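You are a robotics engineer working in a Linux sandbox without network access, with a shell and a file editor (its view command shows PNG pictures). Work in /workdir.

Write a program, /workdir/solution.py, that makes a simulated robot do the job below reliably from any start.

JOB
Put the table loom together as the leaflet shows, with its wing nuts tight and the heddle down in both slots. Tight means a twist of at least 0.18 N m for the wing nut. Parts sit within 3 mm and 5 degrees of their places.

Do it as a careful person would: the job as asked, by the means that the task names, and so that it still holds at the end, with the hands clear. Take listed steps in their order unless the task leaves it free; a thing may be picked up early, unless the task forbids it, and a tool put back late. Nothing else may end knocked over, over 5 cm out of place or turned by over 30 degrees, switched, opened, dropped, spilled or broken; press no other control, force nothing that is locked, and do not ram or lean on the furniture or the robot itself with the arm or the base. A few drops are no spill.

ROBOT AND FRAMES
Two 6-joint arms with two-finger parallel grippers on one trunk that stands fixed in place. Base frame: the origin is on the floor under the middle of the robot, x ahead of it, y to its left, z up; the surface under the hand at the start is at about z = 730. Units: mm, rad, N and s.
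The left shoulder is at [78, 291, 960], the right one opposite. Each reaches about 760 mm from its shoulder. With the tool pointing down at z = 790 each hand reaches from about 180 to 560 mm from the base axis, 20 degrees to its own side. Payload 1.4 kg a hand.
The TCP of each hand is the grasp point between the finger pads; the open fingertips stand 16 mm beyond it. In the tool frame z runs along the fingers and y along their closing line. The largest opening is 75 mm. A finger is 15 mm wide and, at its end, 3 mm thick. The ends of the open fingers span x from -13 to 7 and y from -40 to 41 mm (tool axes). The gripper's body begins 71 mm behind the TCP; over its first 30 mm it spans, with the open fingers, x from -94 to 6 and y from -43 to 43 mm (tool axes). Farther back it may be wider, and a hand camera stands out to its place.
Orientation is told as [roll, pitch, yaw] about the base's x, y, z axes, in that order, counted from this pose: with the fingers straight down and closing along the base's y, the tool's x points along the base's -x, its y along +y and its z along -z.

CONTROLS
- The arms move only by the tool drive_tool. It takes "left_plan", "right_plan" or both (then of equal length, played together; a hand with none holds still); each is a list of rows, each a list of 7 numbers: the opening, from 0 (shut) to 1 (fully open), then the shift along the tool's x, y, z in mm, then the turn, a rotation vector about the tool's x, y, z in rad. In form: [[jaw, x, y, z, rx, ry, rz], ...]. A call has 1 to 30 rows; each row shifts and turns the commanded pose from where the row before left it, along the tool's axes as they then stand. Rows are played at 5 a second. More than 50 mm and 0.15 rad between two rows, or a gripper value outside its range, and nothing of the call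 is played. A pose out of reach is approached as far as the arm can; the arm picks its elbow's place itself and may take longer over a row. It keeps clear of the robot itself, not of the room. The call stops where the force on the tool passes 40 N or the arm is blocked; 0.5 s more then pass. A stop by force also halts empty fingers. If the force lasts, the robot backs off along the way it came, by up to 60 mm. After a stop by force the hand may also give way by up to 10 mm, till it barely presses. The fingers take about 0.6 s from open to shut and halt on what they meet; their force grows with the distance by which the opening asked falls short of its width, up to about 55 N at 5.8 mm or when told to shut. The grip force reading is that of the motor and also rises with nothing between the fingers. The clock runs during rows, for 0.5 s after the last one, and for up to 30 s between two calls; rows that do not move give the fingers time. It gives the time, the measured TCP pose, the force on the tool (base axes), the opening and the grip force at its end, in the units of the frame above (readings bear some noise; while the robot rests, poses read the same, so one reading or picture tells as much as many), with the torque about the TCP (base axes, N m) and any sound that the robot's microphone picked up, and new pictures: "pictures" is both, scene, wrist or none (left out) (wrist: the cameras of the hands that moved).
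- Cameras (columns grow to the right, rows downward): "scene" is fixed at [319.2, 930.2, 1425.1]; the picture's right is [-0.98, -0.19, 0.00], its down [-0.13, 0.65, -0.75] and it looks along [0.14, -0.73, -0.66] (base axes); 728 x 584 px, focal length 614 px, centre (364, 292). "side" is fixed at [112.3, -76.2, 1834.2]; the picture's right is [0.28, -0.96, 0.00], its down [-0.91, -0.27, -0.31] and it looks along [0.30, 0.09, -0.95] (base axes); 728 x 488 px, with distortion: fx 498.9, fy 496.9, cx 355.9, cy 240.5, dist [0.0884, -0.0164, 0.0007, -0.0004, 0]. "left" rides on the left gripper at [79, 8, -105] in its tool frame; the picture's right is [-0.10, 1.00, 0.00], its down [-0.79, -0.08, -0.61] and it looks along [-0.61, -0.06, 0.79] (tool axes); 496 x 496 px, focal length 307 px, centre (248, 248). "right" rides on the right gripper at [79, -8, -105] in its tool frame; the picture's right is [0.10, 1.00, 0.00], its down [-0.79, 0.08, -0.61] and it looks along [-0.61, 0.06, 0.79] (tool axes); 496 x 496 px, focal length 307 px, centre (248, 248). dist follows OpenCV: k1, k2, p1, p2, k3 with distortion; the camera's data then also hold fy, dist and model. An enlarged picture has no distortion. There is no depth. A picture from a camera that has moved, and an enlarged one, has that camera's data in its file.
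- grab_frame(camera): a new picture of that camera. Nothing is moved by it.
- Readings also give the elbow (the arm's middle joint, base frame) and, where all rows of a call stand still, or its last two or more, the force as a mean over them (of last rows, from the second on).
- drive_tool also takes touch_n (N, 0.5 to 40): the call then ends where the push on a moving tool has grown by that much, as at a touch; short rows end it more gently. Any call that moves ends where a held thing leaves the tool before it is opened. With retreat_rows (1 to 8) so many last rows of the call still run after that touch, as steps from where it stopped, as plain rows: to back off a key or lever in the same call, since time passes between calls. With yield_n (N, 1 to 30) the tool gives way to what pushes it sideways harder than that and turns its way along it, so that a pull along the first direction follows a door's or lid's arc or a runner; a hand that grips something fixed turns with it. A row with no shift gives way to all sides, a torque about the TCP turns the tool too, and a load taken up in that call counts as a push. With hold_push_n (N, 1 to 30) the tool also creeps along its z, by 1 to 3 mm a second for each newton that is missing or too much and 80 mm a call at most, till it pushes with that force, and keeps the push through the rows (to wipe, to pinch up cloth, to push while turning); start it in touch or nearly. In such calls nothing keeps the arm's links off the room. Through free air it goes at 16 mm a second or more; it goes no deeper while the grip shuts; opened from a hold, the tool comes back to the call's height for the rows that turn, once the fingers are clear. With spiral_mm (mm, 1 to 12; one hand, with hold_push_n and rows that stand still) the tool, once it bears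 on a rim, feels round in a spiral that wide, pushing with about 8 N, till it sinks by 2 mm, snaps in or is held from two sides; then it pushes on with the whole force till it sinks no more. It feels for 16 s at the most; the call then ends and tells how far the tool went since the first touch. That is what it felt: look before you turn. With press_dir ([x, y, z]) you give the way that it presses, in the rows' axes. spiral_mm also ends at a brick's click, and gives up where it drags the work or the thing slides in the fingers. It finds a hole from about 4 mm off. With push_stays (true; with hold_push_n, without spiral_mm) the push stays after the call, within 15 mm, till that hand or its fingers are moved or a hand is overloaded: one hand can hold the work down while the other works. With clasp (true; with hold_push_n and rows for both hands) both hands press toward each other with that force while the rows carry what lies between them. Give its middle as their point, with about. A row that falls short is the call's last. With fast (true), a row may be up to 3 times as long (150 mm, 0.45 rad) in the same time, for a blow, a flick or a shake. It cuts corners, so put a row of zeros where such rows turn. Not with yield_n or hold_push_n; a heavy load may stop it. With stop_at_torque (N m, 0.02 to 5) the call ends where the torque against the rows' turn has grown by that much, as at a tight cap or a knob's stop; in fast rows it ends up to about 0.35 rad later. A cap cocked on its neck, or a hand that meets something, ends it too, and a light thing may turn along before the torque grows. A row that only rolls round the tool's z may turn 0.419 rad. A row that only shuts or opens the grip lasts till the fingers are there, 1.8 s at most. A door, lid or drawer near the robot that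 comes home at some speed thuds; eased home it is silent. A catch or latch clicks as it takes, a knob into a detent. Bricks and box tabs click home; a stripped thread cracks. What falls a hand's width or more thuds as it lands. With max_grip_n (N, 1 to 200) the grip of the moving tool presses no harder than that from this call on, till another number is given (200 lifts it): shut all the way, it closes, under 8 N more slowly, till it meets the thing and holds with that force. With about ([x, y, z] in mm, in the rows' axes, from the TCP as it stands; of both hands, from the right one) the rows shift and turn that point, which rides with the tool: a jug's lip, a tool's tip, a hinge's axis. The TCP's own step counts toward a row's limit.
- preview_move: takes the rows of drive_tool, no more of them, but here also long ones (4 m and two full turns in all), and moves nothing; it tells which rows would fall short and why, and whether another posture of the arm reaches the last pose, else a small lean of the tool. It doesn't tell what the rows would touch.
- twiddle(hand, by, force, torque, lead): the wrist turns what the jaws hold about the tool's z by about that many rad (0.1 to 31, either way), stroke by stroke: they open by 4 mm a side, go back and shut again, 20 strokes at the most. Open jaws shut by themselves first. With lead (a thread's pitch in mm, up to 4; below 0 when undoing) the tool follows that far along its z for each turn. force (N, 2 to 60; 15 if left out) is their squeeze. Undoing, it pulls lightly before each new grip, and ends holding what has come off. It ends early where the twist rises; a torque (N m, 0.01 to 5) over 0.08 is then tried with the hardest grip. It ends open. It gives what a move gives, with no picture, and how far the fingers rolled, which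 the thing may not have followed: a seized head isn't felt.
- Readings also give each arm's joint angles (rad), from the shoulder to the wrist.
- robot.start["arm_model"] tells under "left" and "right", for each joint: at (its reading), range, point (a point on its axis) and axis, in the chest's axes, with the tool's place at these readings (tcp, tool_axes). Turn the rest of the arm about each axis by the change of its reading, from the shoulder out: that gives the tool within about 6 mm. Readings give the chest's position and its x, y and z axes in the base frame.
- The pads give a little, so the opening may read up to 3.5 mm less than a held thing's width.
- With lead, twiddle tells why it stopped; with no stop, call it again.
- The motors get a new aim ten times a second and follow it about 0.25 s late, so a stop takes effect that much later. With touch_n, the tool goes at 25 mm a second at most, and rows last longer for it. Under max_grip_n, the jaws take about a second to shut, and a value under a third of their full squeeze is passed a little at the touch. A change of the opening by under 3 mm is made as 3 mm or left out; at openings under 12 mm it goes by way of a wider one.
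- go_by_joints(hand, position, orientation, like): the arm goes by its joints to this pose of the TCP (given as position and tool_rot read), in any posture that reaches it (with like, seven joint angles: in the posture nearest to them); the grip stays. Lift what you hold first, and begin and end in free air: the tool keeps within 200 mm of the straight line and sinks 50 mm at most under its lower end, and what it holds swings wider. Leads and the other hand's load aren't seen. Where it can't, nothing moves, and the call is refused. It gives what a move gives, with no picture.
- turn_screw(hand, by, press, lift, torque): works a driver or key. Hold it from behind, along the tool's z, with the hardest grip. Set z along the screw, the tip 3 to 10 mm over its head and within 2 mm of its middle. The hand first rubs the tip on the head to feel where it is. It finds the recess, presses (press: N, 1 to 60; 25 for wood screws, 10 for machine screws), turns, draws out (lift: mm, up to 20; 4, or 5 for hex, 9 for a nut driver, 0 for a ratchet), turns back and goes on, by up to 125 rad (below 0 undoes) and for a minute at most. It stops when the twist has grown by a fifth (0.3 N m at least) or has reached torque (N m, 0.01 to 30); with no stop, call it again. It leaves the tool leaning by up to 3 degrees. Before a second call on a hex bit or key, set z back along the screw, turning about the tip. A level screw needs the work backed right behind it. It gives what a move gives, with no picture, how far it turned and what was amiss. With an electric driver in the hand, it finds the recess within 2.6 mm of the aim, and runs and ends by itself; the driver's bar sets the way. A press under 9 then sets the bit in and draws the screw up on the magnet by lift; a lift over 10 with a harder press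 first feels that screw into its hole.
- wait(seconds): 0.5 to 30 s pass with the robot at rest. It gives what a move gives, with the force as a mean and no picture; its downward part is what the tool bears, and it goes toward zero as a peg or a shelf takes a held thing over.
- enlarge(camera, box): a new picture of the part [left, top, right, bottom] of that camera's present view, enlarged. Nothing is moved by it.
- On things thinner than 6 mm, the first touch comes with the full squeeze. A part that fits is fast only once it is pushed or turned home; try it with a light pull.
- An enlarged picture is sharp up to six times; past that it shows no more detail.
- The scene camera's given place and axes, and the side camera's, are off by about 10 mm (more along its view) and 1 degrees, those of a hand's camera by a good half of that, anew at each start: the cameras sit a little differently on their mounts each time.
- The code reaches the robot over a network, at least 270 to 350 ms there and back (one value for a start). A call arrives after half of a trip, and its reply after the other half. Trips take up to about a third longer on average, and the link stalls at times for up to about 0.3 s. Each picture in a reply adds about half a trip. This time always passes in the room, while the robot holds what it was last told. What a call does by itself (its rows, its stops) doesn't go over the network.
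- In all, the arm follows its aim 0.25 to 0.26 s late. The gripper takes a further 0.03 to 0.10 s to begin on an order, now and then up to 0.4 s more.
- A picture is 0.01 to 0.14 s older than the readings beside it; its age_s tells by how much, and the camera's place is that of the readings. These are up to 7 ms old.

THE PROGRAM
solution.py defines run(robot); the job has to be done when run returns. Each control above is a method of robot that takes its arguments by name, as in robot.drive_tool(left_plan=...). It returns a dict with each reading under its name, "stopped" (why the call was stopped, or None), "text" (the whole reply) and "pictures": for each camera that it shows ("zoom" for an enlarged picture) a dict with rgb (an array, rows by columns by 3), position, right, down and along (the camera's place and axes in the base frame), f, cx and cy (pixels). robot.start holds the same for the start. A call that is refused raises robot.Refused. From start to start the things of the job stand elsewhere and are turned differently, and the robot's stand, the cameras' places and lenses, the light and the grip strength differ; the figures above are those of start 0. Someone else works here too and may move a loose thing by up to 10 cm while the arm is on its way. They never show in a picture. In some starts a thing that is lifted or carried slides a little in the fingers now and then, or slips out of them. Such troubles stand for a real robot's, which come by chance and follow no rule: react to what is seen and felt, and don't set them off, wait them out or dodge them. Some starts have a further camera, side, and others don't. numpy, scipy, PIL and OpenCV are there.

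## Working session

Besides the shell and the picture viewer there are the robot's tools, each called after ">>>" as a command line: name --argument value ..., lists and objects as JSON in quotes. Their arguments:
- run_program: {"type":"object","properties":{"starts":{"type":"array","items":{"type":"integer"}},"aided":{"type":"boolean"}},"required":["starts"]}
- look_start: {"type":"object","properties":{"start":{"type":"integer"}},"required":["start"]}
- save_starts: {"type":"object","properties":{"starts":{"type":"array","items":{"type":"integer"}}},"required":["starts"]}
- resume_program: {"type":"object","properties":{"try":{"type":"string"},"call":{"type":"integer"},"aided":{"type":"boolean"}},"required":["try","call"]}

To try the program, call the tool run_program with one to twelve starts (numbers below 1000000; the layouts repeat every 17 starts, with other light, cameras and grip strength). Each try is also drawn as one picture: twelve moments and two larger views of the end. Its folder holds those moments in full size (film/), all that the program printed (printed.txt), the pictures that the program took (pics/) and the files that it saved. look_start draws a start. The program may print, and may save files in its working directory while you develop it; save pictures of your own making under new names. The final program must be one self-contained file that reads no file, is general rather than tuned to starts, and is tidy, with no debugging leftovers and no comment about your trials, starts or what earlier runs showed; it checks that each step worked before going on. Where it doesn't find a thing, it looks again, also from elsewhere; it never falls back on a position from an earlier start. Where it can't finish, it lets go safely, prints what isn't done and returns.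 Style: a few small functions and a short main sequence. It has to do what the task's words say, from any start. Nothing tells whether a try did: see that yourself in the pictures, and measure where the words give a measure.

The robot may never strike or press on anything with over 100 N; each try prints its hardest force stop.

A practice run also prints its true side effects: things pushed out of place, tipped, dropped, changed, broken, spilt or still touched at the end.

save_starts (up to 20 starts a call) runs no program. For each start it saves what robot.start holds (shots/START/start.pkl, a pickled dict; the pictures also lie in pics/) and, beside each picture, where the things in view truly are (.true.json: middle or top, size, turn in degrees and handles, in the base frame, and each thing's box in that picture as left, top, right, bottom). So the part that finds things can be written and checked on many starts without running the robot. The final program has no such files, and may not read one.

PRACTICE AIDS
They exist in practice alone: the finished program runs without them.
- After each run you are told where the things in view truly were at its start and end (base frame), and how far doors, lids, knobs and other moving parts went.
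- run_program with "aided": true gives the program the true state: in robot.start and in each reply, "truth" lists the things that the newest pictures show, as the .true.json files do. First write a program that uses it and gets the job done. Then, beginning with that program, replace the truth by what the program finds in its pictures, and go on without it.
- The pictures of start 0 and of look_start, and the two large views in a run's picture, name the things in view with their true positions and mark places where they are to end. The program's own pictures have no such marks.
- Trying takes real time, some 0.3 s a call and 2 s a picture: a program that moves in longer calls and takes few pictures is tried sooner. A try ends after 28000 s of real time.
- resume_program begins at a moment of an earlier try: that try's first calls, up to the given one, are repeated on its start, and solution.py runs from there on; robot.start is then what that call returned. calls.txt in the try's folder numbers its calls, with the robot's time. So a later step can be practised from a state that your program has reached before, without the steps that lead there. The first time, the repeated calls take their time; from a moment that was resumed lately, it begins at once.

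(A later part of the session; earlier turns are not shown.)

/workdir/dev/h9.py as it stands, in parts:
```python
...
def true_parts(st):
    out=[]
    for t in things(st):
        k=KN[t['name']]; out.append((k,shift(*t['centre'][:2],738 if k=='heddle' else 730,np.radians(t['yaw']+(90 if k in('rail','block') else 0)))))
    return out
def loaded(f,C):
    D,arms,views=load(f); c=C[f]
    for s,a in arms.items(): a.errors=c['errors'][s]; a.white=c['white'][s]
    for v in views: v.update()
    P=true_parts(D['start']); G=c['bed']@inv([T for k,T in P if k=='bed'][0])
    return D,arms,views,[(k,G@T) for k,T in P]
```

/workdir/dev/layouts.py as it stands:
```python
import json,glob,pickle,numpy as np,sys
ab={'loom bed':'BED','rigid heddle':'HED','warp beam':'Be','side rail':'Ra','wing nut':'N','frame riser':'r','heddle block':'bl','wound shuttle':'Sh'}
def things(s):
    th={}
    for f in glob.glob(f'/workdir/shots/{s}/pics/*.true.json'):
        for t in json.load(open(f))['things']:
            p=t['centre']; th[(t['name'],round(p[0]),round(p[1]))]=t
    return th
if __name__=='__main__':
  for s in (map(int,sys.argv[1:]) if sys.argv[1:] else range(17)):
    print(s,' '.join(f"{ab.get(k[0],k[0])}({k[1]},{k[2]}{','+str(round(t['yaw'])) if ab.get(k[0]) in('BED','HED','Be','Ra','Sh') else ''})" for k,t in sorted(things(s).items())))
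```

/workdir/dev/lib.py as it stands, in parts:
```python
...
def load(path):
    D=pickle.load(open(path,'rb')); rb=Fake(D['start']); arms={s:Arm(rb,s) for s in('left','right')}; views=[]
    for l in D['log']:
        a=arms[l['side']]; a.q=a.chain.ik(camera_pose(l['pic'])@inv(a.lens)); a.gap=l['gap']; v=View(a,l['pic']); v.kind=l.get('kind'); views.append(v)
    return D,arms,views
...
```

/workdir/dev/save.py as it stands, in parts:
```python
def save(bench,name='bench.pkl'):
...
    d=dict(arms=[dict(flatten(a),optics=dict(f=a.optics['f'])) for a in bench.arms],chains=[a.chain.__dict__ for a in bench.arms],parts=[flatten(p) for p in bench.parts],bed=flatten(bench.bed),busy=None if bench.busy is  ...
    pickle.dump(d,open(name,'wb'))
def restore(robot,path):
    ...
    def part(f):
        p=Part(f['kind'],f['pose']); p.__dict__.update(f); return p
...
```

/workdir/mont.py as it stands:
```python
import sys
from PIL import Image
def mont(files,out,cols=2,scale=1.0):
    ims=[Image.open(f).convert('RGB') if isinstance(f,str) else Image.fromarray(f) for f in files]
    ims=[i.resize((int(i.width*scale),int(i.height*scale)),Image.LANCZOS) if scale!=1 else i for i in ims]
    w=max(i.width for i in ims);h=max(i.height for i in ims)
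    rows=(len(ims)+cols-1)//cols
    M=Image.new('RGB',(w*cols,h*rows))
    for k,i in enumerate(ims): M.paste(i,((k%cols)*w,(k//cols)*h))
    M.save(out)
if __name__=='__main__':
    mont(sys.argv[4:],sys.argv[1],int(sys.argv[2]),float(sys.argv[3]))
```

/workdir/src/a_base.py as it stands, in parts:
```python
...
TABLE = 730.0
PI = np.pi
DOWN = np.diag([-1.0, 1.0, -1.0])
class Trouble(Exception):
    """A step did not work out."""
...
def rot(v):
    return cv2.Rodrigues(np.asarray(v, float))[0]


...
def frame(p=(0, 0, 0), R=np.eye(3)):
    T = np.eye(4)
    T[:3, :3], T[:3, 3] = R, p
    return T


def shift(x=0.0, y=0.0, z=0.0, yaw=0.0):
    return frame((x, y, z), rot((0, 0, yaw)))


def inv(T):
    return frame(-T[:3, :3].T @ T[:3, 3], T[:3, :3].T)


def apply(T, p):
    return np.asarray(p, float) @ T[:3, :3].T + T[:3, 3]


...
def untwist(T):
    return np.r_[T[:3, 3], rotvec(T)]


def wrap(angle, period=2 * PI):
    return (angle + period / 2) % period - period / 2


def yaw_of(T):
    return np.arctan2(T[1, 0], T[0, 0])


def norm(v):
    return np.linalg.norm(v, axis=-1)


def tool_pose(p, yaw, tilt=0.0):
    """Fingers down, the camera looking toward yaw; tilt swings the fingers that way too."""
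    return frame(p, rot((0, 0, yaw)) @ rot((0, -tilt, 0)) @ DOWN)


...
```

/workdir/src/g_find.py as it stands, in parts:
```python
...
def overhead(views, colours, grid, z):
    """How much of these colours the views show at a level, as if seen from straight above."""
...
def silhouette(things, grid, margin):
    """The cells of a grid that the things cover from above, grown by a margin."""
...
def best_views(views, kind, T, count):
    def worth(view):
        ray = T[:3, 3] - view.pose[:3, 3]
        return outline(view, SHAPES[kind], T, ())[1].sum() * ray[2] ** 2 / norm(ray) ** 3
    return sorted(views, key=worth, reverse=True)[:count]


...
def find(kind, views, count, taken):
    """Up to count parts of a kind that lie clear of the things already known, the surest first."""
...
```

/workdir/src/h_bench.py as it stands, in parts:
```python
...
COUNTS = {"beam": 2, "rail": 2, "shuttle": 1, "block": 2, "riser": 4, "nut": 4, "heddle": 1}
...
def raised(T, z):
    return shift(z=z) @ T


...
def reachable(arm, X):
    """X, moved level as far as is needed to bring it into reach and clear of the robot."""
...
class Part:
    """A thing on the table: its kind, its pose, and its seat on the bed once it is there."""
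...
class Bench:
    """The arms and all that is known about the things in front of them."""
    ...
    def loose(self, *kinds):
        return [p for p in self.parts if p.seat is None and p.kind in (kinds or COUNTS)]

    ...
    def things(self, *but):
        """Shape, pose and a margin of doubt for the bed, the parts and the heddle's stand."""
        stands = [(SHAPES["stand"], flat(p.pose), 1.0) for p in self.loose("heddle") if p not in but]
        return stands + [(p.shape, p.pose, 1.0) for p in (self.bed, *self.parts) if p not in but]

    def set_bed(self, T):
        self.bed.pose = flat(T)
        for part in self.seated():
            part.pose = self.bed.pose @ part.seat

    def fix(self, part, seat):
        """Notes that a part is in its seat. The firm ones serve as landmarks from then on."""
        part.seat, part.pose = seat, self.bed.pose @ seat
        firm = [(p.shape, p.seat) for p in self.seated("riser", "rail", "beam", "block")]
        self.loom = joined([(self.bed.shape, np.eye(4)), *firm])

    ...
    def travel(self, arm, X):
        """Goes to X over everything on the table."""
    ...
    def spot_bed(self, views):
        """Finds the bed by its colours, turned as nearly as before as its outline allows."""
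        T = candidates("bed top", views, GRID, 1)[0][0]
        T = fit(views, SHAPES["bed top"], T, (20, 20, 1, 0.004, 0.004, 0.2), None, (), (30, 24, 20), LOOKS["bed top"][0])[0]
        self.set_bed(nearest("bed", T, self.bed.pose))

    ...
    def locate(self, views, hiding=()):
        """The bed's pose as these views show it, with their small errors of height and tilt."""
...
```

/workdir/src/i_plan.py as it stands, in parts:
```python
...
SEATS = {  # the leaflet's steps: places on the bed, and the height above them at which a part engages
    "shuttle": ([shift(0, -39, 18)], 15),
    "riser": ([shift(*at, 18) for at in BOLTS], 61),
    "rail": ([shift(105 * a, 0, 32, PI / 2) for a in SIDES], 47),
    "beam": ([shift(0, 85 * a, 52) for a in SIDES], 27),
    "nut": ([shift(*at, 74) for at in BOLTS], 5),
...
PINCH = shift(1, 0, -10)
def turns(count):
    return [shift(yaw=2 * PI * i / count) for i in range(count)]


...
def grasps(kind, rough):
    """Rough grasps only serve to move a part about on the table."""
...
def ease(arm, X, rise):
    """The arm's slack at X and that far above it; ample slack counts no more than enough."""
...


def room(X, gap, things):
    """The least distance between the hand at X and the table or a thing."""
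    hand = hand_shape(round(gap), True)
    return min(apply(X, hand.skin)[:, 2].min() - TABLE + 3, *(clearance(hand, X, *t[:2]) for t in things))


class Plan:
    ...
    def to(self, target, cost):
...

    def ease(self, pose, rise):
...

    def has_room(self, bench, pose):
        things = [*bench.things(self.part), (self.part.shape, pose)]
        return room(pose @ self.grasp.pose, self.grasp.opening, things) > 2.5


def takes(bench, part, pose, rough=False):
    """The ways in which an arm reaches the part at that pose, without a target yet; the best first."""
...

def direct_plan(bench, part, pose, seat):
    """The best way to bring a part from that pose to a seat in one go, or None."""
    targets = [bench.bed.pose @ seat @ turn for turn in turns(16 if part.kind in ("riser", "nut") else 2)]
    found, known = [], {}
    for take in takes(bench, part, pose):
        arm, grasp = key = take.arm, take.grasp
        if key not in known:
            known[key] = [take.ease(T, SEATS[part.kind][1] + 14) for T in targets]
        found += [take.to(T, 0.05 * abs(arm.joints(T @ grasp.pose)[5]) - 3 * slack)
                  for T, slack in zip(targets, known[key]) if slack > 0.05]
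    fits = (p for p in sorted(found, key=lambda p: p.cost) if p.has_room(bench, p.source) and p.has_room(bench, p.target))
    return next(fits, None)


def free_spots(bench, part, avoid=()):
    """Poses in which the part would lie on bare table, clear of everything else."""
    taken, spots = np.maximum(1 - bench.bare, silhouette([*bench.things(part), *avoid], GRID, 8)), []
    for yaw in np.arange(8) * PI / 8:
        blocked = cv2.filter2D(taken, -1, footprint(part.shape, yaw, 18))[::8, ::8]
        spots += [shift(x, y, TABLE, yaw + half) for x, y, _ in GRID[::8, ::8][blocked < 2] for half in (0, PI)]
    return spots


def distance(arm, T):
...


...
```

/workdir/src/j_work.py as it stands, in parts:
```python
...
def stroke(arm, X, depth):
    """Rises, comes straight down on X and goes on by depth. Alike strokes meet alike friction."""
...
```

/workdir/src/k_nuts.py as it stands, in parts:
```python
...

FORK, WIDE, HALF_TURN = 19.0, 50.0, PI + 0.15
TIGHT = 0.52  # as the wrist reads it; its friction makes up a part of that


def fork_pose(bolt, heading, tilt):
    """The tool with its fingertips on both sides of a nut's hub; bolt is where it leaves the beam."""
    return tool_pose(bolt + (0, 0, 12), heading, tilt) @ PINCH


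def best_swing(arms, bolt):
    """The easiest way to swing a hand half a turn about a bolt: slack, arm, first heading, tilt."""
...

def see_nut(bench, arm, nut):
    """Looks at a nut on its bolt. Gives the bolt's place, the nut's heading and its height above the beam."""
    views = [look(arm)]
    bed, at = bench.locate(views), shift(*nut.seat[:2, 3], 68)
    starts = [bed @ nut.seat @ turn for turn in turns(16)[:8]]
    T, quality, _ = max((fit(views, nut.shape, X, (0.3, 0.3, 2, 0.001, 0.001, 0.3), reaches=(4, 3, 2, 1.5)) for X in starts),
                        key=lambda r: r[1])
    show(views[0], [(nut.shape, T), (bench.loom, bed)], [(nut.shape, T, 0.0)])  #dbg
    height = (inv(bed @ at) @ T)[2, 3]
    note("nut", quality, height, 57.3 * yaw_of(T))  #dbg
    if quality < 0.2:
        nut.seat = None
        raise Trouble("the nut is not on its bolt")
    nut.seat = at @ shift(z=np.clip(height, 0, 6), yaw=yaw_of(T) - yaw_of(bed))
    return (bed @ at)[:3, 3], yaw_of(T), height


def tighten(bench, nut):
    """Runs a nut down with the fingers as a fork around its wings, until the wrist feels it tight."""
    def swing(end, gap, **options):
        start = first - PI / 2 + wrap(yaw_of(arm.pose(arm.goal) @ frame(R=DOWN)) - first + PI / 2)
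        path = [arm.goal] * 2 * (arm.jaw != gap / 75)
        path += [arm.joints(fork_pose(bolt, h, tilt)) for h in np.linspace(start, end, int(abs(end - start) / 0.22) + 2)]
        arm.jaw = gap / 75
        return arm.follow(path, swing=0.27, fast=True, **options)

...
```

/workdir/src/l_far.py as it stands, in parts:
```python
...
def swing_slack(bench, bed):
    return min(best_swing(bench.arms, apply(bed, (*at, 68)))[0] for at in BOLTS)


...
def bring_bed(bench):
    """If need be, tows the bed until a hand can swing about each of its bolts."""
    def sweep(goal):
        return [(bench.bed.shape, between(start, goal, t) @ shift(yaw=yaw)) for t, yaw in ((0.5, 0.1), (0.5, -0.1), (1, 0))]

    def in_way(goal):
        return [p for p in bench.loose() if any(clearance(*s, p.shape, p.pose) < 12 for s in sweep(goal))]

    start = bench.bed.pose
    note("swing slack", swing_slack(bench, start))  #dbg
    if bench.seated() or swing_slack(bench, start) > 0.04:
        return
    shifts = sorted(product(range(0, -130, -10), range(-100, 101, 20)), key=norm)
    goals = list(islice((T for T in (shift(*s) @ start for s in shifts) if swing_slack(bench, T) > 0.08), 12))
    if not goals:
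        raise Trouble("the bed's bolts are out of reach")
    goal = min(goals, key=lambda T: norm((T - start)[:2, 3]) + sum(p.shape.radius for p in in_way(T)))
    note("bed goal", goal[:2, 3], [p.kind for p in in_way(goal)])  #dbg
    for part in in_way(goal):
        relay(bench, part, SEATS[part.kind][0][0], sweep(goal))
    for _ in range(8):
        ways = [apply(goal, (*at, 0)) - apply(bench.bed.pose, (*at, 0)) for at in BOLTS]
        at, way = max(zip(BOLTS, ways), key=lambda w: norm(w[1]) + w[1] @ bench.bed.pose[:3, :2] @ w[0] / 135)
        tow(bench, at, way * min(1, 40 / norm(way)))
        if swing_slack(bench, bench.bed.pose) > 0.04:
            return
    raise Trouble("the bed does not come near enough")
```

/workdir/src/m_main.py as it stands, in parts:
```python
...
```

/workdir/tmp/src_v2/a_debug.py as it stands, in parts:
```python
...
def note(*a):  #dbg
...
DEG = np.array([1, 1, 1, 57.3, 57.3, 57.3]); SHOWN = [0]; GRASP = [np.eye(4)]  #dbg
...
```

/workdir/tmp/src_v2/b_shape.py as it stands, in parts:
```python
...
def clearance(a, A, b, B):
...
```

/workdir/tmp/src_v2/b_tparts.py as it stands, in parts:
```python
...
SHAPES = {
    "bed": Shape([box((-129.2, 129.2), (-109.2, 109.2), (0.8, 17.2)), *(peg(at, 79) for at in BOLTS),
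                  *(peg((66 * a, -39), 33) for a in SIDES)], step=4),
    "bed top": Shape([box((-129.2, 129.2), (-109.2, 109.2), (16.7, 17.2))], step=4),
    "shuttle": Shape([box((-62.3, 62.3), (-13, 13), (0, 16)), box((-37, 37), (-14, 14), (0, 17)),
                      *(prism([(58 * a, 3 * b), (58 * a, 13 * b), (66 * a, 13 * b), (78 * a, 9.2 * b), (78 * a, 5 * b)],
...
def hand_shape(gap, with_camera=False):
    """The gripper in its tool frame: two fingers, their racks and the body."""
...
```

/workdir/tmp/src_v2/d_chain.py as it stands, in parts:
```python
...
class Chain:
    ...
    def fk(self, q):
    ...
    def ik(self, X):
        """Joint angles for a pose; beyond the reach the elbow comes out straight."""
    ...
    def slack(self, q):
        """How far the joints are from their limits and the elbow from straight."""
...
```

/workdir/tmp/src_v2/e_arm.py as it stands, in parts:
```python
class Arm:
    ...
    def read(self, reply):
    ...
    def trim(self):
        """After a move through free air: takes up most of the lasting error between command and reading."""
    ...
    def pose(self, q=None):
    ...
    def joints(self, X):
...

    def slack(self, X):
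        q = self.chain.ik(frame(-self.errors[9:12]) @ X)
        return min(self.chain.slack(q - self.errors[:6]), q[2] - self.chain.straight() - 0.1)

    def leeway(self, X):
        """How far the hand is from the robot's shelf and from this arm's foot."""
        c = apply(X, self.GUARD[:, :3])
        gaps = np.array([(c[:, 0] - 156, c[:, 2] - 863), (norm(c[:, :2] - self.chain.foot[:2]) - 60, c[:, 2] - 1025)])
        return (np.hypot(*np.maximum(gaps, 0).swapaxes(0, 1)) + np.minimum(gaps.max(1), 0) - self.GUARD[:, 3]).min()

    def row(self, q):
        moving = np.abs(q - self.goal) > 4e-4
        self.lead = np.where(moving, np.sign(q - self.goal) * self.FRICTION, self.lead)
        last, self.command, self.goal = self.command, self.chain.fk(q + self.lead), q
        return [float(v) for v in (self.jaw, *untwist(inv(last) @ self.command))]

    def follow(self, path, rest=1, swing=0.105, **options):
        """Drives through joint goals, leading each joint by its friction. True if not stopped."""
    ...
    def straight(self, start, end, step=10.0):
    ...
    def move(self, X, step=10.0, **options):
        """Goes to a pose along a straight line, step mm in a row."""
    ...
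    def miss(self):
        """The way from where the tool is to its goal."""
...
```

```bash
        relay(bench, parts[i], seats[j])
    save(bench, f"bench{bench.arms[0].robot.n}.pkl")  #dbg


def assemble(bench):
    """Takes the leaflet's steps that are still open, in their order."""
    bring_bed(bench)
    for kind in SEATS:
        while True:
            for nut in bench.seated("nut"):
                if not nut.tight:
                    tighten(bench, nut)
                    save(bench, f"bench{bench.arms[0].robot.n}.pkl")  #dbg
            if not open_seats(bench, kind):
                break
            install(bench, kind)


def release(bench):
    """Frees the hand after a mishap: what it still holds is set down on bare table."""
    arm = bench.busy
    if bench.carried and arm.gap > 3:
        plan = bench.carried[0]
        spot = next(drop_spots(bench, plan, free_spots(bench, plan.part), arm), plan.source)
        try:
            put_down(bench, spot)
        except Trouble as trouble:
            print(trouble)
    if arm:
        let_go(bench, arm, arm.gap + 15)


def run(robot):
    robot = Logged(robot)  #dbg
    bench = Bench(robot)
    for attempt in range(4):
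        try:
            bench.explore(attempt)
            save(bench, f"bench{bench.arms[0].robot.n}.pkl")  #dbg
            assemble(bench)
            break
        except Trouble as trouble:
            note("TROUBLE", trouble, "call", robot.n)  #dbg
            print(f"Looking again: {trouble}.")
            release(bench)
    for arm in bench.arms:
        bench.park(arm)
E
cat > dev/save.py <<'E'
def save(bench,name='bench.pkl'):
    def flatten(o): return {k:v for k,v in o.__dict__.items() if k not in('shape','chain','robot','reply','optics')}
    d=dict(arms=[dict(flatten(a),optics=dict(f=a.optics['f'])) for a in bench.arms],chains=[a.chain.__dict__ for a in bench.arms],parts=[flatten(p) for p in bench.parts],bed=flatten(bench.bed),busy=None if bench.busy is None else bench.arms.index(bench.busy),bare=None if bench.bare is None else np.packbits(bench.bare>0))
    pickle.dump(d,open(name,'wb'))
def restore(robot,path):
    d=pickle.load(open(path,'rb')); b=Bench.__new__(Bench); b.arms=[]
    for fa,fc in zip(d['arms'],d['chains']):
        a=Arm.__new__(Arm); a.__dict__.update(fa); a.chain=Chain.__new__(Chain); a.chain.__dict__.update(fc); a.robot=robot; b.arms.append(a)
    def part(f):
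        p=Part(f['kind'],f['pose']); p.__dict__.update(f); return p
    b.parts=[part(f) for f in d['parts']]; b.bed=part(d['bed']); b.busy=None if d['busy'] is None else b.arms[d['busy']]
    b.loom=b.bed.shape; b.carried=None
    b.bare=np.float32(np.unpackbits(d['bare'])[:GRID[...,0].size].reshape(GRID.shape[:2])) if d.get('bare') is not None else None
    for p in b.seated()[:1]: b.fix(p,p.seat)
    return b
class Logged:
    def __init__(s,r,n=0): s.r=r; s.start=r.start; s.Refused=r.Refused; s.n=n
    def __getattr__(s,name):
        f=getattr(s.r,name)
        def g(**k):
            out=f(**k); s.n+=1
            if name not in('grab_frame','enlarge'):
                extra=[l for l in out['text'].split('\n') if not l.startswith(('left_','right_','clock','chest','stopped'))]
                if extra: note('TEXT',s.n,extra)
                open('replies.txt','a').write(f"#{s.n} {name} {[(a,len(b) if a.endswith('plan') else b) for a,b in k.items()]}\n{out['text']}\n")
            return out
        return g
E
cat dev/h9.py | head -30; ls runs/010_start1
```

```text
exec(open('/workdir/dev/lib.py').read())
KN={'loom bed':'bed','rigid heddle':'heddle','warp beam':'beam','side rail':'rail','wing nut':'nut','frame riser':'riser','heddle block':'block','wound shuttle':'shuttle'}
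def true_parts(st):
    out=[]
    for t in things(st):
        k=KN[t['name']]; out.append((k,shift(*t['centre'][:2],738 if k=='heddle' else 730,np.radians(t['yaw']+(90 if k in('rail','block') else 0)))))
    return out
def loaded(f,C):
    D,arms,views=load(f); c=C[f]
    for s,a in arms.items(): a.errors=c['errors'][s]; a.white=c['white'][s]
    for v in views: v.update()
    P=true_parts(D['start']); G=c['bed']@inv([T for k,T in P if k=='bed'][0])
    return D,arms,views,[(k,G@T) for k,T in P]
calls.txt
film
film.png
log.pkl
pics
printed.txt
solution.py
```

```bash
cd /workdir && cat > dev/p1.py <<'E'
exec(open('/workdir/dev/h9.py').read())
os.chdir('/workdir/tmp')
C=pickle.load(open('/workdir/tmp/calib.pkl','rb'))
for f in sorted(C)[int(sys.argv[1])::int(sys.argv[2])]:
    D,arms,views,P=loaded(f,C); views=[v for v in views if v.kind=='survey']; t0=time.time()
    b=Bench.__new__(Bench); b.arms=[arms['left'],arms['right']]; b.parts=[]; b.bed=Part('bed',C[f]['bed']); b.loom=b.bed.shape; b.busy=None; b.carried=None
    b.spot_bed(views); e1=untwist(inv(C[f]['bed'])@b.bed.pose)*DEG
    b.locate(best_views(views,'bed',b.bed.pose,2)); e2=untwist(inv(C[f]['bed'])@b.bed.pose)*DEG
    b.set_bed(C[f]['bed'])
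    for kind,count in COUNTS.items(): b.parts+=[Part(kind,T) for T in find(kind,views,count,b.things())]
    table=cv2.GaussianBlur(overhead(views,"table",GRID,TABLE),(0,0),1)>0.4
    b.bare=np.maximum(table,silhouette(b.things(),GRID,18)); n=f.split('start')[1].split('/')[0]
    cv2.imwrite(f'bare{n}.png',np.rot90(b.bare*255-100*silhouette(b.things(),GRID,0),2))
    exec(open('/workdir/dev/save.py').read()); save(b,f'b{n}.pkl')
    print(f[14:-8],e1[[0,1,5]],e2[[0,1,5]],len(b.parts),round(time.time()-t0),flush=True)
E
(python dev/p1.py 0 2 > tmp/o1.txt 2>&1 &); python dev/p1.py 1 2 > tmp/o2.txt 2>&1; sleep 20; cat tmp/o1.txt tmp/o2.txt; python mont.py tmp/m.png 3 0.8 tmp/bare{0,2,5,6,9,10,13,14,16}.png
```

```text
[ WARN:0@14.062] global loadsave.cpp:1063 imwrite_ Unsupported depth image for selected encoder is fallbacked to CV_8U.
010_start0 [-0.34 -2.46  0.24] [ 1.05 -0.53 -0.08] 15 13
010_start10 [-0.8  -0.99 -0.21] [ 0.28 -0.97 -0.11] 16 13
010_start13 [-1.13 -4.67  0.21] [-0.47 -2.43  0.29] 16 13
010_start16 [-1.05  0.51 -0.39] [-0.12  0.16 -0.09] 16 13
010_start5 [-0.9  -2.86  0.04] [-1.24 -1.39  0.07] 16 13
010_start8 [-1.51 -1.21  0.06] [-1.17  0.04  0.11] 16 14
[ WARN:0@14.088] global loadsave.cpp:1063 imwrite_ Unsupported depth image for selected encoder is fallbacked to CV_8U.
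010_start1 [-1.67  0.97 -0.18] [ 0.07  0.1  -0.03] 16 13
010_start11 [0.28 2.66 0.05] [0.6  0.64 0.08] 16 13
010_start14 [-0.2  -3.21  0.19] [ 0.11 -1.3   0.1 ] 16 13
010_start2 [-1.44 -0.03 -0.33] [ 0.43 -0.84 -0.03] 16 13
010_start6 [-0.59 -2.79  0.16] [-0.73 -1.76  0.1 ] 16 13
010_start9 [ 1.14  1.94 -0.15] [ 0.    0.57 -0.11] 16 13
```

View /workdir/tmp/m.png

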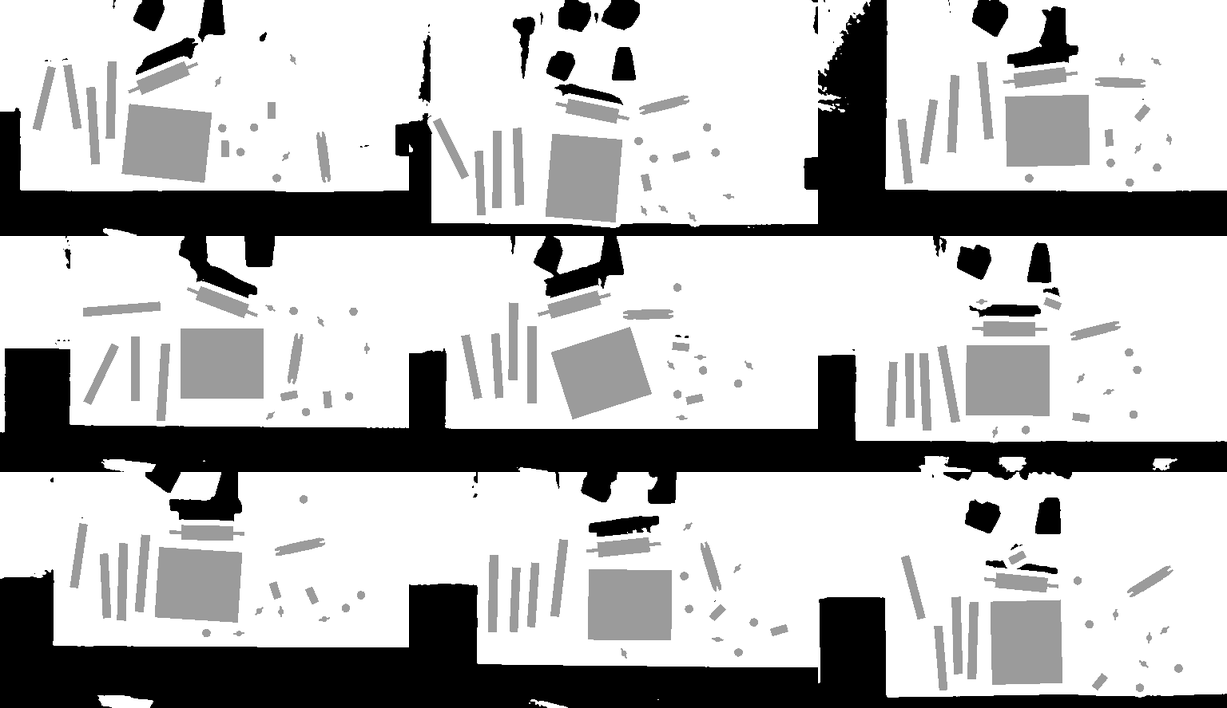

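```bash
cd /workdir && cat > dev/p2.py <<'E'
exec(open('/workdir/dev/h9.py').read()); exec(open('/workdir/dev/save.py').read())
import layouts
os.chdir('/workdir/tmp')
def save(*a): pass
def desc(p):
    X=p.source@p.grasp.pose; return f"{p.arm.side[0].upper()}{np.arccos(-X[2,2]):.2f}".replace('0.00','').replace('0.','.')+('l' if p.grasp.settled is not p.grasp else '')
def pick(bench,plan):
    plan.part.moves+=1; bench.carried=plan,None
    if plan.part.moves>5: raise Trouble('loop')
def fit_in(bench,plan):
    OUT.append(plan.part.kind[:2]+desc(plan)); bench.fix(plan.part,inv(bench.bed.pose)@plan.target)
def put_down(bench,T):
    p=bench.carried[0]; OUT.append(f"[{p.part.kind[:2]}{desc(p)}>{T[0,3]:.0f},{T[1,3]:.0f}]"); p.part.pose=T
def tighten(bench,nut):
    s,a,_,t=best_swing(bench.arms,apply(bench.bed.pose,(*nut.seat[:2,3],68))); OUT.append(f"~{s:.2f}"); nut.tight=True
def rake(bench,part):
    arm=min(bench.arms,key=lambda a:distance(a,part.pose)); d=distance(arm,part.pose); OUT.append(f"[RAKE {part.kind} {part.pose[:2,3].round()} {d:.0f}]")
    part.moves+=1
    if part.moves>2: raise Trouble('rake')
    part.pose=frame((arm.chain.foot-part.pose[:3,3])*(1,1,0)/d*60)@part.pose
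def tow(bench,at,way):
    OUT.append(f"[TOW {way[0]:.0f},{way[1]:.0f}]")
    for _ in range(10):
        r=(bench.bed.pose[:3,:2]@at)[:2]; p=np.array([-r[1],r[0]]); F=np.linalg.solve(np.eye(2)+np.outer(p,p)/140**2,way[:2]/10)
        bench.set_bed(shift(*F)@bench.bed.pose@shift(yaw=p@F/140**2))
    OUT.append(f"{bench.bed.pose[:2,3].round()} {57.3*yaw_of(bench.bed.pose):.0f}")
for n in map(int,sys.argv[1:]):
    t0=time.time(); OUT=[]
    if os.path.exists(f'b{n}.pkl'): b=restore(None,f'b{n}.pkl')
    else:
        b=restore(None,'b1.pkl'); P=true_parts({'truth':list(layouts.things(n).values())})
        for a in b.arms: a.errors[:]=0
        b.parts=[Part(k,T) for k,T in P if k!='bed']; b.parts.append(Part('nut',shift(330,-480,730))); b.bed.pose=[T for k,T in P if k=='bed'][0]
        b.bare=np.float32((GRID[...,0]>b.bed.pose[0,3]-190)&(GRID[...,1]<520))
    if n==0: b.parts.append(Part('nut',shift(755,-104,730,2.37)))
    try: assemble(b)
    except Trouble as t: OUT.append('TROUBLE '+str(t))
    print(n,' '.join(OUT),round(time.time()-t0),'s',flush=True)
E
(python dev/p2.py 0 1 2 3 4 5 6 7 8 > tmp/o1.txt 2>&1 &); python dev/p2.py 9 10 11 12 13 14 15 16 > tmp/o2.txt 2>&1; sleep 15; cat tmp/o1.txt tmp/o2.txt
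```

```text
Traceback (most recent call last):
  File "/workdir/dev/p2.py", line 36, in <module>
    try: assemble(b)
         ~~~~~~~~^^^
  File "<string>", line 34, in assemble
  File "<string>", line 20, in install
AttributeError: 'NoneType' object has no attribute 'n'
Traceback (most recent call last):
  File "/workdir/dev/p2.py", line 36, in <module>
    try: assemble(b)
         ~~~~~~~~^^^
  File "<string>", line 34, in assemble
  File "<string>", line 20, in install
AttributeError: 'NoneType' object has no attribute 'n'
```

```bash
cd /workdir && sed -i 's/restore(None,/restore(type("R",(),{"n":0}),/g' dev/p2.py; (python dev/p2.py 0 1 2 3 4 5 6 7 8 > tmp/o1.txt 2>&1 &); python dev/p2.py 9 10 11 12 13 14 15 16 > tmp/o2.txt 2>&1; sleep 15; cat tmp/o1.txt tmp/o2.txt
```

```text
Still running in the background as job /tmp/bash_jobs.1000/a9723d0d8bc2 (pid 5129).
```

```bash
cd /workdir && cat tmp/o1.txt tmp/o2.txt; top -bn1 | head -12 | tail -6
```

```text
  PID USER      PR  NI    VIRT    RES    SHR S  %CPU  %MEM     TIME+ COMMAND
 5134 agent     20   0  515460 114596  56268 R 104.0   2.8   9:40.22 python3.13
 5133 agent     20   0  515156 113876  55952 R  99.0   2.8   9:42.73 python3.13
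    1 root      10 -10   65936  13524   9888 S   0.0   0.3   0:46.25 process_a+
    2 root      20   0       0      0      0 S   0.0   0.0   0:00.00 kthreadd
    3 root      20   0       0      0      0 S   0.0   0.0   0:00.00 pool_work+
```

```bash
cd /workdir && pkill -f dev/p2.py; sed -i '1a import faulthandler; faulthandler.dump_traceback_later(int(os.environ.get("TL",400)),exit=True)' dev/p2.py; TL=25 python dev/p2.py 1 2>&1 | head -20
```

```text
1 TROUBLE the bed's bolts are out of reach 3 s
```

```bash
cd /workdir && TL=25 python dev/p2.py 0 2>&1 | head -12; cat > dev/r2.py <<'E'
exec(open('/workdir/dev/lib.py').read()); exec(open('/workdir/dev/save.py').read())
b=restore(None,'/workdir/tmp/b1.pkl')
for a in b.arms: a.errors[:]=0
print('      ',' '.join(f'{y:5d}' for y in range(-150,351,50)))
for x in (200,215,230,245,260,280,320,400,440,480,500,520,540,560,580):
    print(x,'  ',' '.join(f'{best_swing(b.arms,np.array([x,y,798.]))[0]:5.2f}' for y in range(-150,351,50)))
arm=b.arms[0]
for p in ([215,150,798.],[230,250,798.]):
  p=np.array(p); o=p-arm.chain.foot; h=np.arctan2(o[1],o[0])
  for tilt in (0,-.2): print(tilt,[(round(arm.slack(X),2),round(arm.leeway(X))) for t in np.linspace(-1.65,1.65,7) for X in [fork_pose(p,h+t,tilt)]])
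E
python dev/r2.py | sed 's/np.float64//g'
```

```text
Timeout (0:00:25)!
Thread 0x00007f542cea3780 (most recent call first):
  File "<string>", line 72 in distance
  File "<string>", line 92 in clearance
  File "<string>", line 62 in <genexpr>
  File "<string>", line 62 in room
  File "<string>", line 79 in has_room
  File "<string>", line 102 in <genexpr>
  File "<string>", line 103 in direct_plan
  File "<string>", line 12 in install
  File "<string>", line 34 in assemble
        -150  -100   -50     0    50   100   150   200   250   300   350
200    -0.19 -0.19 -0.19 -0.19 -0.19 -0.19 -0.19 -0.19 -0.19 -0.19 -0.19
215    -0.12 -0.12 -0.12 -0.11 -0.12 -0.12 -0.12 -0.12 -0.12 -0.12 -0.12
230    -0.02 -0.00 -0.00 -0.01 -0.00 -0.00 -0.02 -0.04 -0.11 -0.04 -0.11
245     0.06  0.05  0.05  0.04  0.05  0.05  0.06  0.05  0.02  0.10  0.02
260     0.13  0.12  0.12  0.11  0.12  0.12  0.13  0.14  0.13  0.24  0.13
280     0.26  0.27  0.26  0.25  0.26  0.27  0.26  0.28  0.29  0.30  0.29
320     0.30  0.30  0.30  0.30  0.30  0.30  0.30  0.30  0.30  0.30  0.30
400     0.30  0.30  0.30  0.29  0.30  0.30  0.30  0.30  0.30  0.30  0.30
440     0.30  0.30  0.29  0.27  0.29  0.30  0.30  0.30  0.30  0.30  0.30
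480     0.29  0.29  0.24  0.05  0.24  0.29  0.29  0.30  0.30  0.30  0.30
500     0.29  0.27  0.14 -0.10  0.14  0.27  0.29  0.29  0.30  0.30  0.30
520     0.27  0.17 -0.09 -0.10 -0.08  0.17  0.27  0.29  0.29  0.29  0.29
540     0.16 -0.00 -0.10 -0.10 -0.10 -0.00  0.16  0.24  0.27  0.28  0.27
560    -0.04 -0.10 -0.10 -0.10 -0.10 -0.10 -0.04  0.11  0.16  0.18  0.16
580    -0.10 -0.10 -0.10 -0.10 -0.10 -0.10 -0.10 -0.10 -0.05 -0.00 -0.05
0 [((0.55), -8), ((0.64), -8), ((0.7), -7), ((0.72), 7), ((0.7), 29), ((0.64), 24), ((0.55), 3)]
-0.2 [((0.57), -26), ((0.75), -26), ((0.72), -5), ((0.69), 15), ((0.72), 41), ((0.75), 35), ((0.57), 10)]
0 [((0.42), -8), ((0.49), 6), ((0.55), 19), ((0.57), 7), ((0.55), 30), ((0.49), 19), ((0.42), 6)]
-0.2 [((0.44), -26), ((0.6), 8), ((0.71), 26), ((0.74), 35), ((0.71), 45), ((0.6), 27), ((0.44), 8)]
```

```bash
cd /workdir && python - <<'E'
def sub(p,a,b):
    s=open(p).read(); assert a in s,(p,a); open(p,'w').write(s.replace(a,b))
s=open('src/i_plan.py').read()
a=s.index('def direct_plan'); b=s.index('def free_spots')
s=s[:a]+'''def direct_plan(bench, part, pose, seat):
    """The best way to bring a part from that pose to a seat in one go, or None."""
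    targets = [bench.bed.pose @ seat @ turn for turn in turns(16 if part.kind in ("riser", "nut") else 2)]
    found, tried = [], set()
    for take in takes(bench, part, pose):
        if found and take.cost > found[0].cost + 1:
            break
        if (take.arm, take.grasp) not in tried and take.has_room(bench, take.source):
            tried.add((take.arm, take.grasp))
            slacks = [take.ease(T, SEATS[part.kind][1] + 14) for T in targets]
            plans = [take.to(T, 0.05 * abs(take.arm.joints(T @ take.grasp.pose)[5]) - 3 * slack)
                     for T, slack in zip(targets, slacks) if slack > 0.05]
            found += islice((p for p in sorted(plans, key=lambda p: p.cost) if p.has_room(bench, p.target)), 1)
            found.sort(key=lambda p: p.cost)
    return found[0] if found else None


'''+s[b:]
open('src/i_plan.py','w').write(s)
s=open('src/k_nuts.py').read()
a=s.index('def fork_pose'); b=s.index('def see_nut')
s=s[:a]+'''class Fork:
    """A way to swing a hand half a turn about a bolt, with a fingertip on each side of the nut's hub."""

    def __init__(self, arm, bolt, tilt, lean):
        out = bolt - arm.chain.foot
        heading = np.arctan2(out[1], out[0])
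        self.arm, self.bolt, self.tilt = arm, bolt, tilt
        self.lean = rot(lean * np.array([np.sin(heading), -np.cos(heading), 0] if lean > 0 else [0, -1, 0]))
        self.first, self.last = heading + HALF_TURN / 2, heading - HALF_TURN / 2
        self.slack = min(ease(arm, self.pose(h), 0) for h in np.linspace(self.first, self.last, 9))

    def pose(self, heading, gap=FORK):
        rise = 12 + np.sqrt(1 - self.lean[2, 2] ** 2) * (gap - FORK) / 2
        return frame(self.bolt + (0, 0, rise), self.lean) @ tool_pose((0, 0, 0), heading, self.tilt) @ PINCH

    def swing(self, end, gap, **options):
        """Sets the fingers to a gap and turns them to a heading. True if not stopped."""
        arm, middle = self.arm, (self.first + self.last) / 2
        start = middle + wrap(yaw_of(frame(R=self.lean.T) @ arm.pose(arm.goal) @ frame(R=DOWN)) - middle)
        headings = [start] * (arm.jaw != gap / 75) + list(np.linspace(start, end, int(abs(end - start) / 0.22) + 2))
        arm.jaw = gap / 75
        return arm.follow([arm.joints(self.pose(h, gap)) for h in headings], swing=0.27, fast=True, **options)


def best_fork(arms, bolt):
    """The most upright fork with ample slack, or else the one with the most."""
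    forks = []
    for (tilt, lean), arm in product(FORK_SLANTS, sorted(arms, key=lambda arm: distance(arm, frame(bolt)))):
        forks.append(Fork(arm, bolt, tilt, lean))
        if forks[-1].slack > 0.14:
            break
    return max(forks, key=lambda fork: fork.slack)


'''+s[b:]
a=s.index('    def swing(end, gap'); 
s=s[:a]+'''    fork = best_fork(bench.arms, apply(bench.bed.pose, (*nut.seat[:2, 3], 68)))
    arm, snug, torque = fork.arm, False, 0.0
    note("TIGHTEN", arm.side, fork.tilt, np.arccos(fork.lean[2, 2]), fork.slack, "call", arm.robot.n)  #dbg
    arm.jaw = WIDE / 75
    bench.travel(arm, reachable(arm, raised(fork.pose(fork.first, WIDE), 35)))
    fork.bolt = see_nut(bench, arm, nut)[0]
    stroke(arm, raised(fork.pose(fork.first, WIDE), 17), 17)
    for _ in range(24):
        arm.trim()
        fork.bolt, wings, height = see_nut(bench, arm, nut)
        if torque > TIGHT:
            break
        lag = wrap(wings - fork.first, PI)
        start = fork.first if abs(lag) < 0.7 else fork.first - (-0.4 - lag) % PI
        if start != fork.first:
            fork.swing(start, WIDE)
        if snug or height < 0.5:
            for heading in np.arange(start, fork.last - 0.1, -0.16):
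                fork.swing(heading, FORK)
                torque = arm.reply[arm.side + "_wrist_torque"][2]
                if torque > 0.15: note("  step", 57.3 * (fork.first - heading), torque, arm.gap, arm.reply[arm.side + "_gripper_force"])  #dbg
                if torque > TIGHT:
                    break
            snug = torque > 0.2
        else:
            snug = not fork.swing(fork.last, FORK, stop_at_torque=0.2)
        note(" turn", 57.3 * lag, arm.miss(), "T", arm.reply[arm.side + "_wrist_torque"][2], arm.gap, "t", time.time() % 10000, "call", arm.robot.n)  #dbg
        fork.swing(fork.first, WIDE)
    arm.move(reachable(arm, raised(arm.pose(), 40)), step=10)
    nut.tight = torque > TIGHT and height < 2
    if not nut.tight:
        raise Trouble("a nut does not run down tight")


'''
s=s.replace('''TIGHT = 0.52''','''FORK_SLANTS = [(0, 0), (0.12, 0), (0.24, 0), (0, -0.1), (0.2, 0.1), (0, -0.2), (0.2, 0.2), (0.1, -0.28)]  # tilt and lean
TIGHT = 0.52''').replace("FORK, WIDE, HALF_TURN = 19.0, 50.0","FORK, WIDE, HALF_TURN = 19.0, 48.0")
open('src/k_nuts.py','w').write(s)
sub('src/l_far.py','best_swing(bench.arms, apply(bed, (*at, 68)))[0]','best_fork(bench.arms, apply(bed, (*at, 68))).slack')
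sub('src/l_far.py','product(range(0, -130, -10), range(-100, 101, 20))','product(range(-120, 50, 10), range(-100, 101, 20))')
sub('dev/p2.py',"s,a,_,t=best_swing(bench.arms,apply(bench.bed.pose,(*nut.seat[:2,3],68)));","s=best_fork(bench.arms,apply(bench.bed.pose,(*nut.seat[:2,3],68))).slack;")
E
cat > dev/r2.py <<'E'
exec(open('/workdir/dev/lib.py').read()); exec(open('/workdir/dev/save.py').read())
b=restore(None,'/workdir/tmp/b1.pkl')
for a in b.arms: a.errors[:]=0
print('      ',' '.join(f'{y:5d}' for y in range(-50,351,50)))
for x in (185,200,215,230,245,480,500,520,540,560,580,600,620):
    print(x,'  ',' '.join(f'{best_fork(b.arms,np.array([x,y,798.])).slack:5.2f}' for y in range(-50,351,50)))
E
python dev/r2.py; TL=100 python dev/p2.py 0 2>&1 | head -12
```

```text
         -50     0    50   100   150   200   250   300   350
185    -0.27 -0.28 -0.27 -0.27 -0.28 -0.27 -0.27 -0.27 -0.27
200    -0.12 -0.12 -0.12 -0.12 -0.13 -0.12 -0.13 -0.12 -0.12
215     0.03  0.03  0.03  0.02  0.02  0.03  0.03  0.02  0.03
230     0.18  0.18  0.18  0.17  0.18  0.18  0.18  0.17  0.18
245     0.23  0.24  0.23  0.24  0.24  0.25  0.30  0.18  0.30
480     0.20  0.26  0.20  0.16  0.28  0.30  0.30  0.30  0.30
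500     0.16  0.16  0.16  0.24  0.17  0.25  0.30  0.30  0.30
520     0.22  0.22  0.22  0.19  0.23  0.30  0.18  0.20  0.18
540     0.27  0.10  0.27  0.24  0.18  0.20  0.24  0.26  0.24
560     0.16 -0.10  0.16  0.28  0.23  0.30  0.19  0.20  0.19
580    -0.10 -0.10 -0.10  0.17  0.27  0.18  0.23  0.24  0.23
600    -0.10 -0.10 -0.10 -0.04  0.15  0.22  0.26  0.28  0.26
620    -0.10 -0.10 -0.10 -0.10 -0.10  0.07  0.14  0.15  0.14
Timeout (0:01:40)!
Thread 0x00007fe7b70b5780 (most recent call first):
  File "<string>", line 50 in apply
  File "<string>", line 92 in clearance
  File "<string>", line 62 in <genexpr>
  File "<string>", line 62 in room
  File "<string>", line 79 in has_room
  File "<string>", line 104 in <genexpr>
  File "<string>", line 104 in direct_plan
  File "<string>", line 134 in relay_plan
  File "<string>", line 184 in relay
  File "<string>", line 19 in install
```

```bash
cd /workdir && cat > dev/r3.py <<'E'
exec(open('/workdir/dev/lib.py').read()); exec(open('/workdir/dev/save.py').read())
b=restore(None,'/workdir/tmp/b0.pkl')
for p in b.loose('riser')[:1]:
  for seat in SEATS['riser'][0]:
    tk=[t for t in takes(b,p,p.pose)][0]
    T=b.bed.pose@seat; X=T@tk.grasp.pose; hand=hand_shape(round(tk.grasp.opening),True)
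    print(tk.arm.side,tk.grasp.opening,tk.grasp.width,tk.has_room(b,tk.source),[round(clearance(hand,X,*t[:2]),1) for t in b.things(p)],clearance(hand,X,p.shape,T))
for k in SEATS:
  for g in grasps(k,False)[:5]: print(k,round(g.width,1),round(g.depth,1),round(clearance(hand_shape(round(g.opening),True),g.pose,SHAPES[k],np.eye(4)),1),end=' | ')
  print()
E
python dev/r3.py | sed 's/np.float64//g'
```

```text
left 44.0 24.0 False [30.0, (2.1), 30.0, 30.0, 30.0, 30.0, 30.0, 30.0, 30.0, 30.0, 30.0, 30.0, 30.0, 30.0, 30.0, 30.0] 9.963224999999948
left 44.0 24.0 False [(25.4), (2.1), 30.0, 30.0, 30.0, 30.0, 30.0, 30.0, 30.0, 30.0, 30.0, 30.0, 30.0, 30.0, 30.0, (15.0)] 9.963225000000005
left 44.0 24.0 False [30.0, (2.1), 30.0, 30.0, 30.0, 30.0, 30.0, 30.0, 30.0, 30.0, 30.0, 30.0, 30.0, 30.0, 30.0, 30.0] 9.963225000000001
left 44.0 24.0 False [30.0, (2.1), 30.0, 30.0, 30.0, 30.0, 30.0, 30.0, 30.0, 30.0, 30.0, 30.0, 30.0, 30.0, 30.0, 30.0] 9.963225000000001
shuttle 28.0 14.7 10.0 | shuttle 28.0 15.7 10.0 | shuttle 28.0 15.8 10.0 | shuttle 28.0 15.8 10.0 | shuttle 28.0 15.8 10.0 | 
riser 24.0 12.7 10.0 | riser 24.0 12.8 10.0 | riser 24.0 12.8 10.0 | riser 24.0 12.8 10.0 | riser 24.0 12.8 10.0 | 
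rail 24.0 28.7 10.0 | rail 24.0 29.7 10.0 | rail 24.0 30.5 10.0 | rail 24.0 30.8 10.0 | rail 24.0 30.8 10.0 | 
beam 26.0 20.7 10.0 | beam 26.0 21.7 10.0 | beam 26.0 21.8 10.0 | beam 26.0 21.8 10.0 | beam 26.0 21.8 10.0 | 
nut 14.7 16.8 10.0 | nut 14.7 16.8 10.1 | nut 14.7 16.8 10.1 | nut 14.7 16.8 10.1 | nut 14.7 16.8 10.1 | 
block 22.0 28.7 10.0 | block 22.0 29.7 10.0 | block 22.0 30.5 10.0 | block 22.0 31.2 10.0 | block 22.0 31.7 10.0 | 
heddle 8.0 12.7 10.0 | heddle 8.0 13.7 10.0 | heddle 8.0 14.5 10.0 | heddle 8.0 15.2 10.0 | heddle 8.0 15.7 10.0 | 
```

```bash
cd /workdir && python - <<'E'
def sub(p,a,b):
    s=open(p).read(); assert a in s,(p,a); open(p,'w').write(s.replace(a,b))
sub('src/i_plan.py','room(pose @ self.grasp.pose, self.grasp.opening, things) > 2.5','room(raised(pose, 2) @ self.grasp.pose, self.grasp.opening, things) > 3.5')
sub('src/i_plan.py','.min() - TABLE + 3,','.min() - TABLE + 1,')
s=open('src/e_arm.py').read()
a=s.index('    def slack(self, X):'); b=s.index('    def row(')
s=s[:a]+'''    def slack(self, X):
        """How far a pose is from the limits of the joints and of the reach."""
        q = self.chain.ik(frame(-self.errors[9:12]) @ X)
        return min(self.chain.slack(q - self.errors[:6]), q[2] - self.chain.straight() - 0.1)

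    def leeway(self, X):
        """How far the robot reckons the hand to be from its shelf and from this arm's foot."""
        if X[0, 3] > 400:
            return 100.0
        c = apply(self.chain.fk(self.joints(X)), self.GUARD[:, :3])
        gaps = np.array([(c[:, 0] - 156, c[:, 2] - 863), (norm(c[:, :2] - self.chain.foot[:2]) - 60, c[:, 2] - 1025)])
        return (np.hypot(*np.maximum(gaps, 0).swapaxes(0, 1)) + np.minimum(gaps.max(1), 0) - self.GUARD[:, 3]).min()

'''+s[b:]
open('src/e_arm.py','w').write(s)
E
(TL=280 python dev/p2.py 0 1 2 3 4 5 6 7 8 > tmp/o1.txt 2>&1 &); TL=280 python dev/p2.py 9 10 11 12 13 14 15 16 > tmp/o2.txt 2>&1; sleep 15; cat tmp/o1.txt tmp/o2.txt | cut -c1-700
```

```text
0 shR.60 riL riR riL riL.30 raL.30 raL.60 beL beL.15 nuR ~0.30 [nuR.75>320,20] nuL ~0.30 [nuR.88>320,20] nuL ~0.17 [RAKE nut [ 755. -104.] 722] [nuR.88>320,20] nuL ~0.18 blL.15 blR.45 heL.30l 25 s
1 shR riR riL riL riR raL raL.20 beL beL nuR ~0.12 nuR ~0.23 nuR.45 ~0.18 nuR.60 ~0.30 blR blR.60 heL 9 s
2 [TOW 10,0] [329. 174.] -6 [shR.15l>300,-140] shL riL riR riL.20 riR.45 raL [raL.20>320,560] [raL>340,540] [raL>340,540] [raL>340,540] [raL>340,540] TROUBLE loop 62 s
3 shR.45 riR riR riL.45 riR.60 raL.20 raL beL beL nuR ~0.23 nuR ~0.23 nuL.15 ~0.30 nuR.60 ~0.30 blL [RAKE block [648. 155.] 606] [blL.45>420,400] blL heL.30l 12 s
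4 shR.45 riL riR riL.45 riR.60 raL raL.45 beL beL nuR ~0.30 nuL ~0.30 nuR.60 ~0.25 nuL.60 ~0.22 blL blR.60 heL.30l 8 s
5 [shR.15l>360,-520] shR riR riL riR riL.60 raL raL.60 beL [beL.15>440,300] beL.40 nuR ~0.30 nuR ~0.30 nuR.60 ~0.24 [nuR.75>320,-60] nuL.45 ~0.28 blR blR.60 heR.60l 29 s
6 shR.15 riR riR.45 riR.45 riL.60 raL raL.60 beL [beL.45l>320,40] beR.60 nuR ~0.30 nuR.45 ~0.28 nuL.45 ~0.27 nuR.60 ~0.30 blR.15 blL.60 [heR.88>320,40] heL.15 21 s
7 shR riR riR riL riR.20 raL.20 raL beL beL nuR ~0.22 nuR ~0.23 nuR.45 ~0.30 [nuR.88>360,280] nuL ~0.30 blR blL.30 heL.15l 14 s
8 shR riR riR riR.20 riR.60 raL.20 raL.20 beL beL nuR ~0.14 nuR.15 ~0.29 nuR.30 ~0.14 nuL ~0.30 blR [blR.88>320,-120] blL heL 15 s
9 [TOW -10,0] [440. 119.] 109 [shR.45l>320,-260] shL.60 riR riL.30 riR.45 [riR.88>320,-20] riL.45 raL raL.30 beL beL.15 nuR ~0.30 nuL.15 ~0.30 nuR.45 ~0.30 nuR.60 ~0.11 blR.30 blL.45 heL.60l 33 s
10 [shR.15l>500,-100] shR.30 riR riL riR.45 riR.60 raL raL beL beL nuR ~0.30 nuL.45 ~0.30 nuR.45 ~0.30 [RAKE nut [673. 207.] 620] [RAKE nut [613. 216.] 560] [RAKE nut [554. 225.] 500] TROUBLE rake 15 s
11 shR.45 riR riR riR riL.60 raL raL.60 beL [beL>400,220] beR.60 nuR ~0.30 nuR ~0.17 nuR ~0.30 nuR.60 ~0.14 blR [blR.45>340,180] blL.15 heL.60l 24 s
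12 [shR.30l>340,-180] shL.30 riR riL.60 riR.60 riL.60 raL raL.30 beL beL.20 nuR ~0.30 nuL.15 ~0.30 nuL.45 ~0.30 [nuR.45>320,100] nuL.60 ~0.07 blL blR.45 heL.45l 28 s
13 [riL>400,460] [nuL>380,520] [TOW -36,-18] [494.  75.] -96 [shR.30l>380,-160] shR.30 riR riL riR.45 [RAKE riser [ 793. -232.] 736] [riR.88>360,-100] riL.45 raL.15 raL.60 beL [beL.15>420,360] [beL>420,360] [beL>420,360] [beL>420,360] [beL>420,360] TROUBLE loop 88 s
14 shR.15 riR riR riR.45 riL.60 raL raL.60 beL beL.60 nuR ~0.30 nuL ~0.30 nuR.45 ~0.20 [nuR.88>380,240] nuL ~0.24 blR blR.60 heL.60l 18 s
15 shR riR riL riR riR.45 raL.20 raL beL beL nuR ~0.20 nuR ~0.22 nuL ~0.30 nuR.45 ~0.21 blR [RAKE block [222. -25.] 319] [RAKE block [192. -77.] 259] [RAKE block [ 161. -128.] 199] TROUBLE rake 9 s
16 shR riR riR riL riR.40 raL [raL.20>400,420] [raL>400,420] [raL>400,420] [raL>400,420] [raL>400,420] TROUBLE loop 49 s
```

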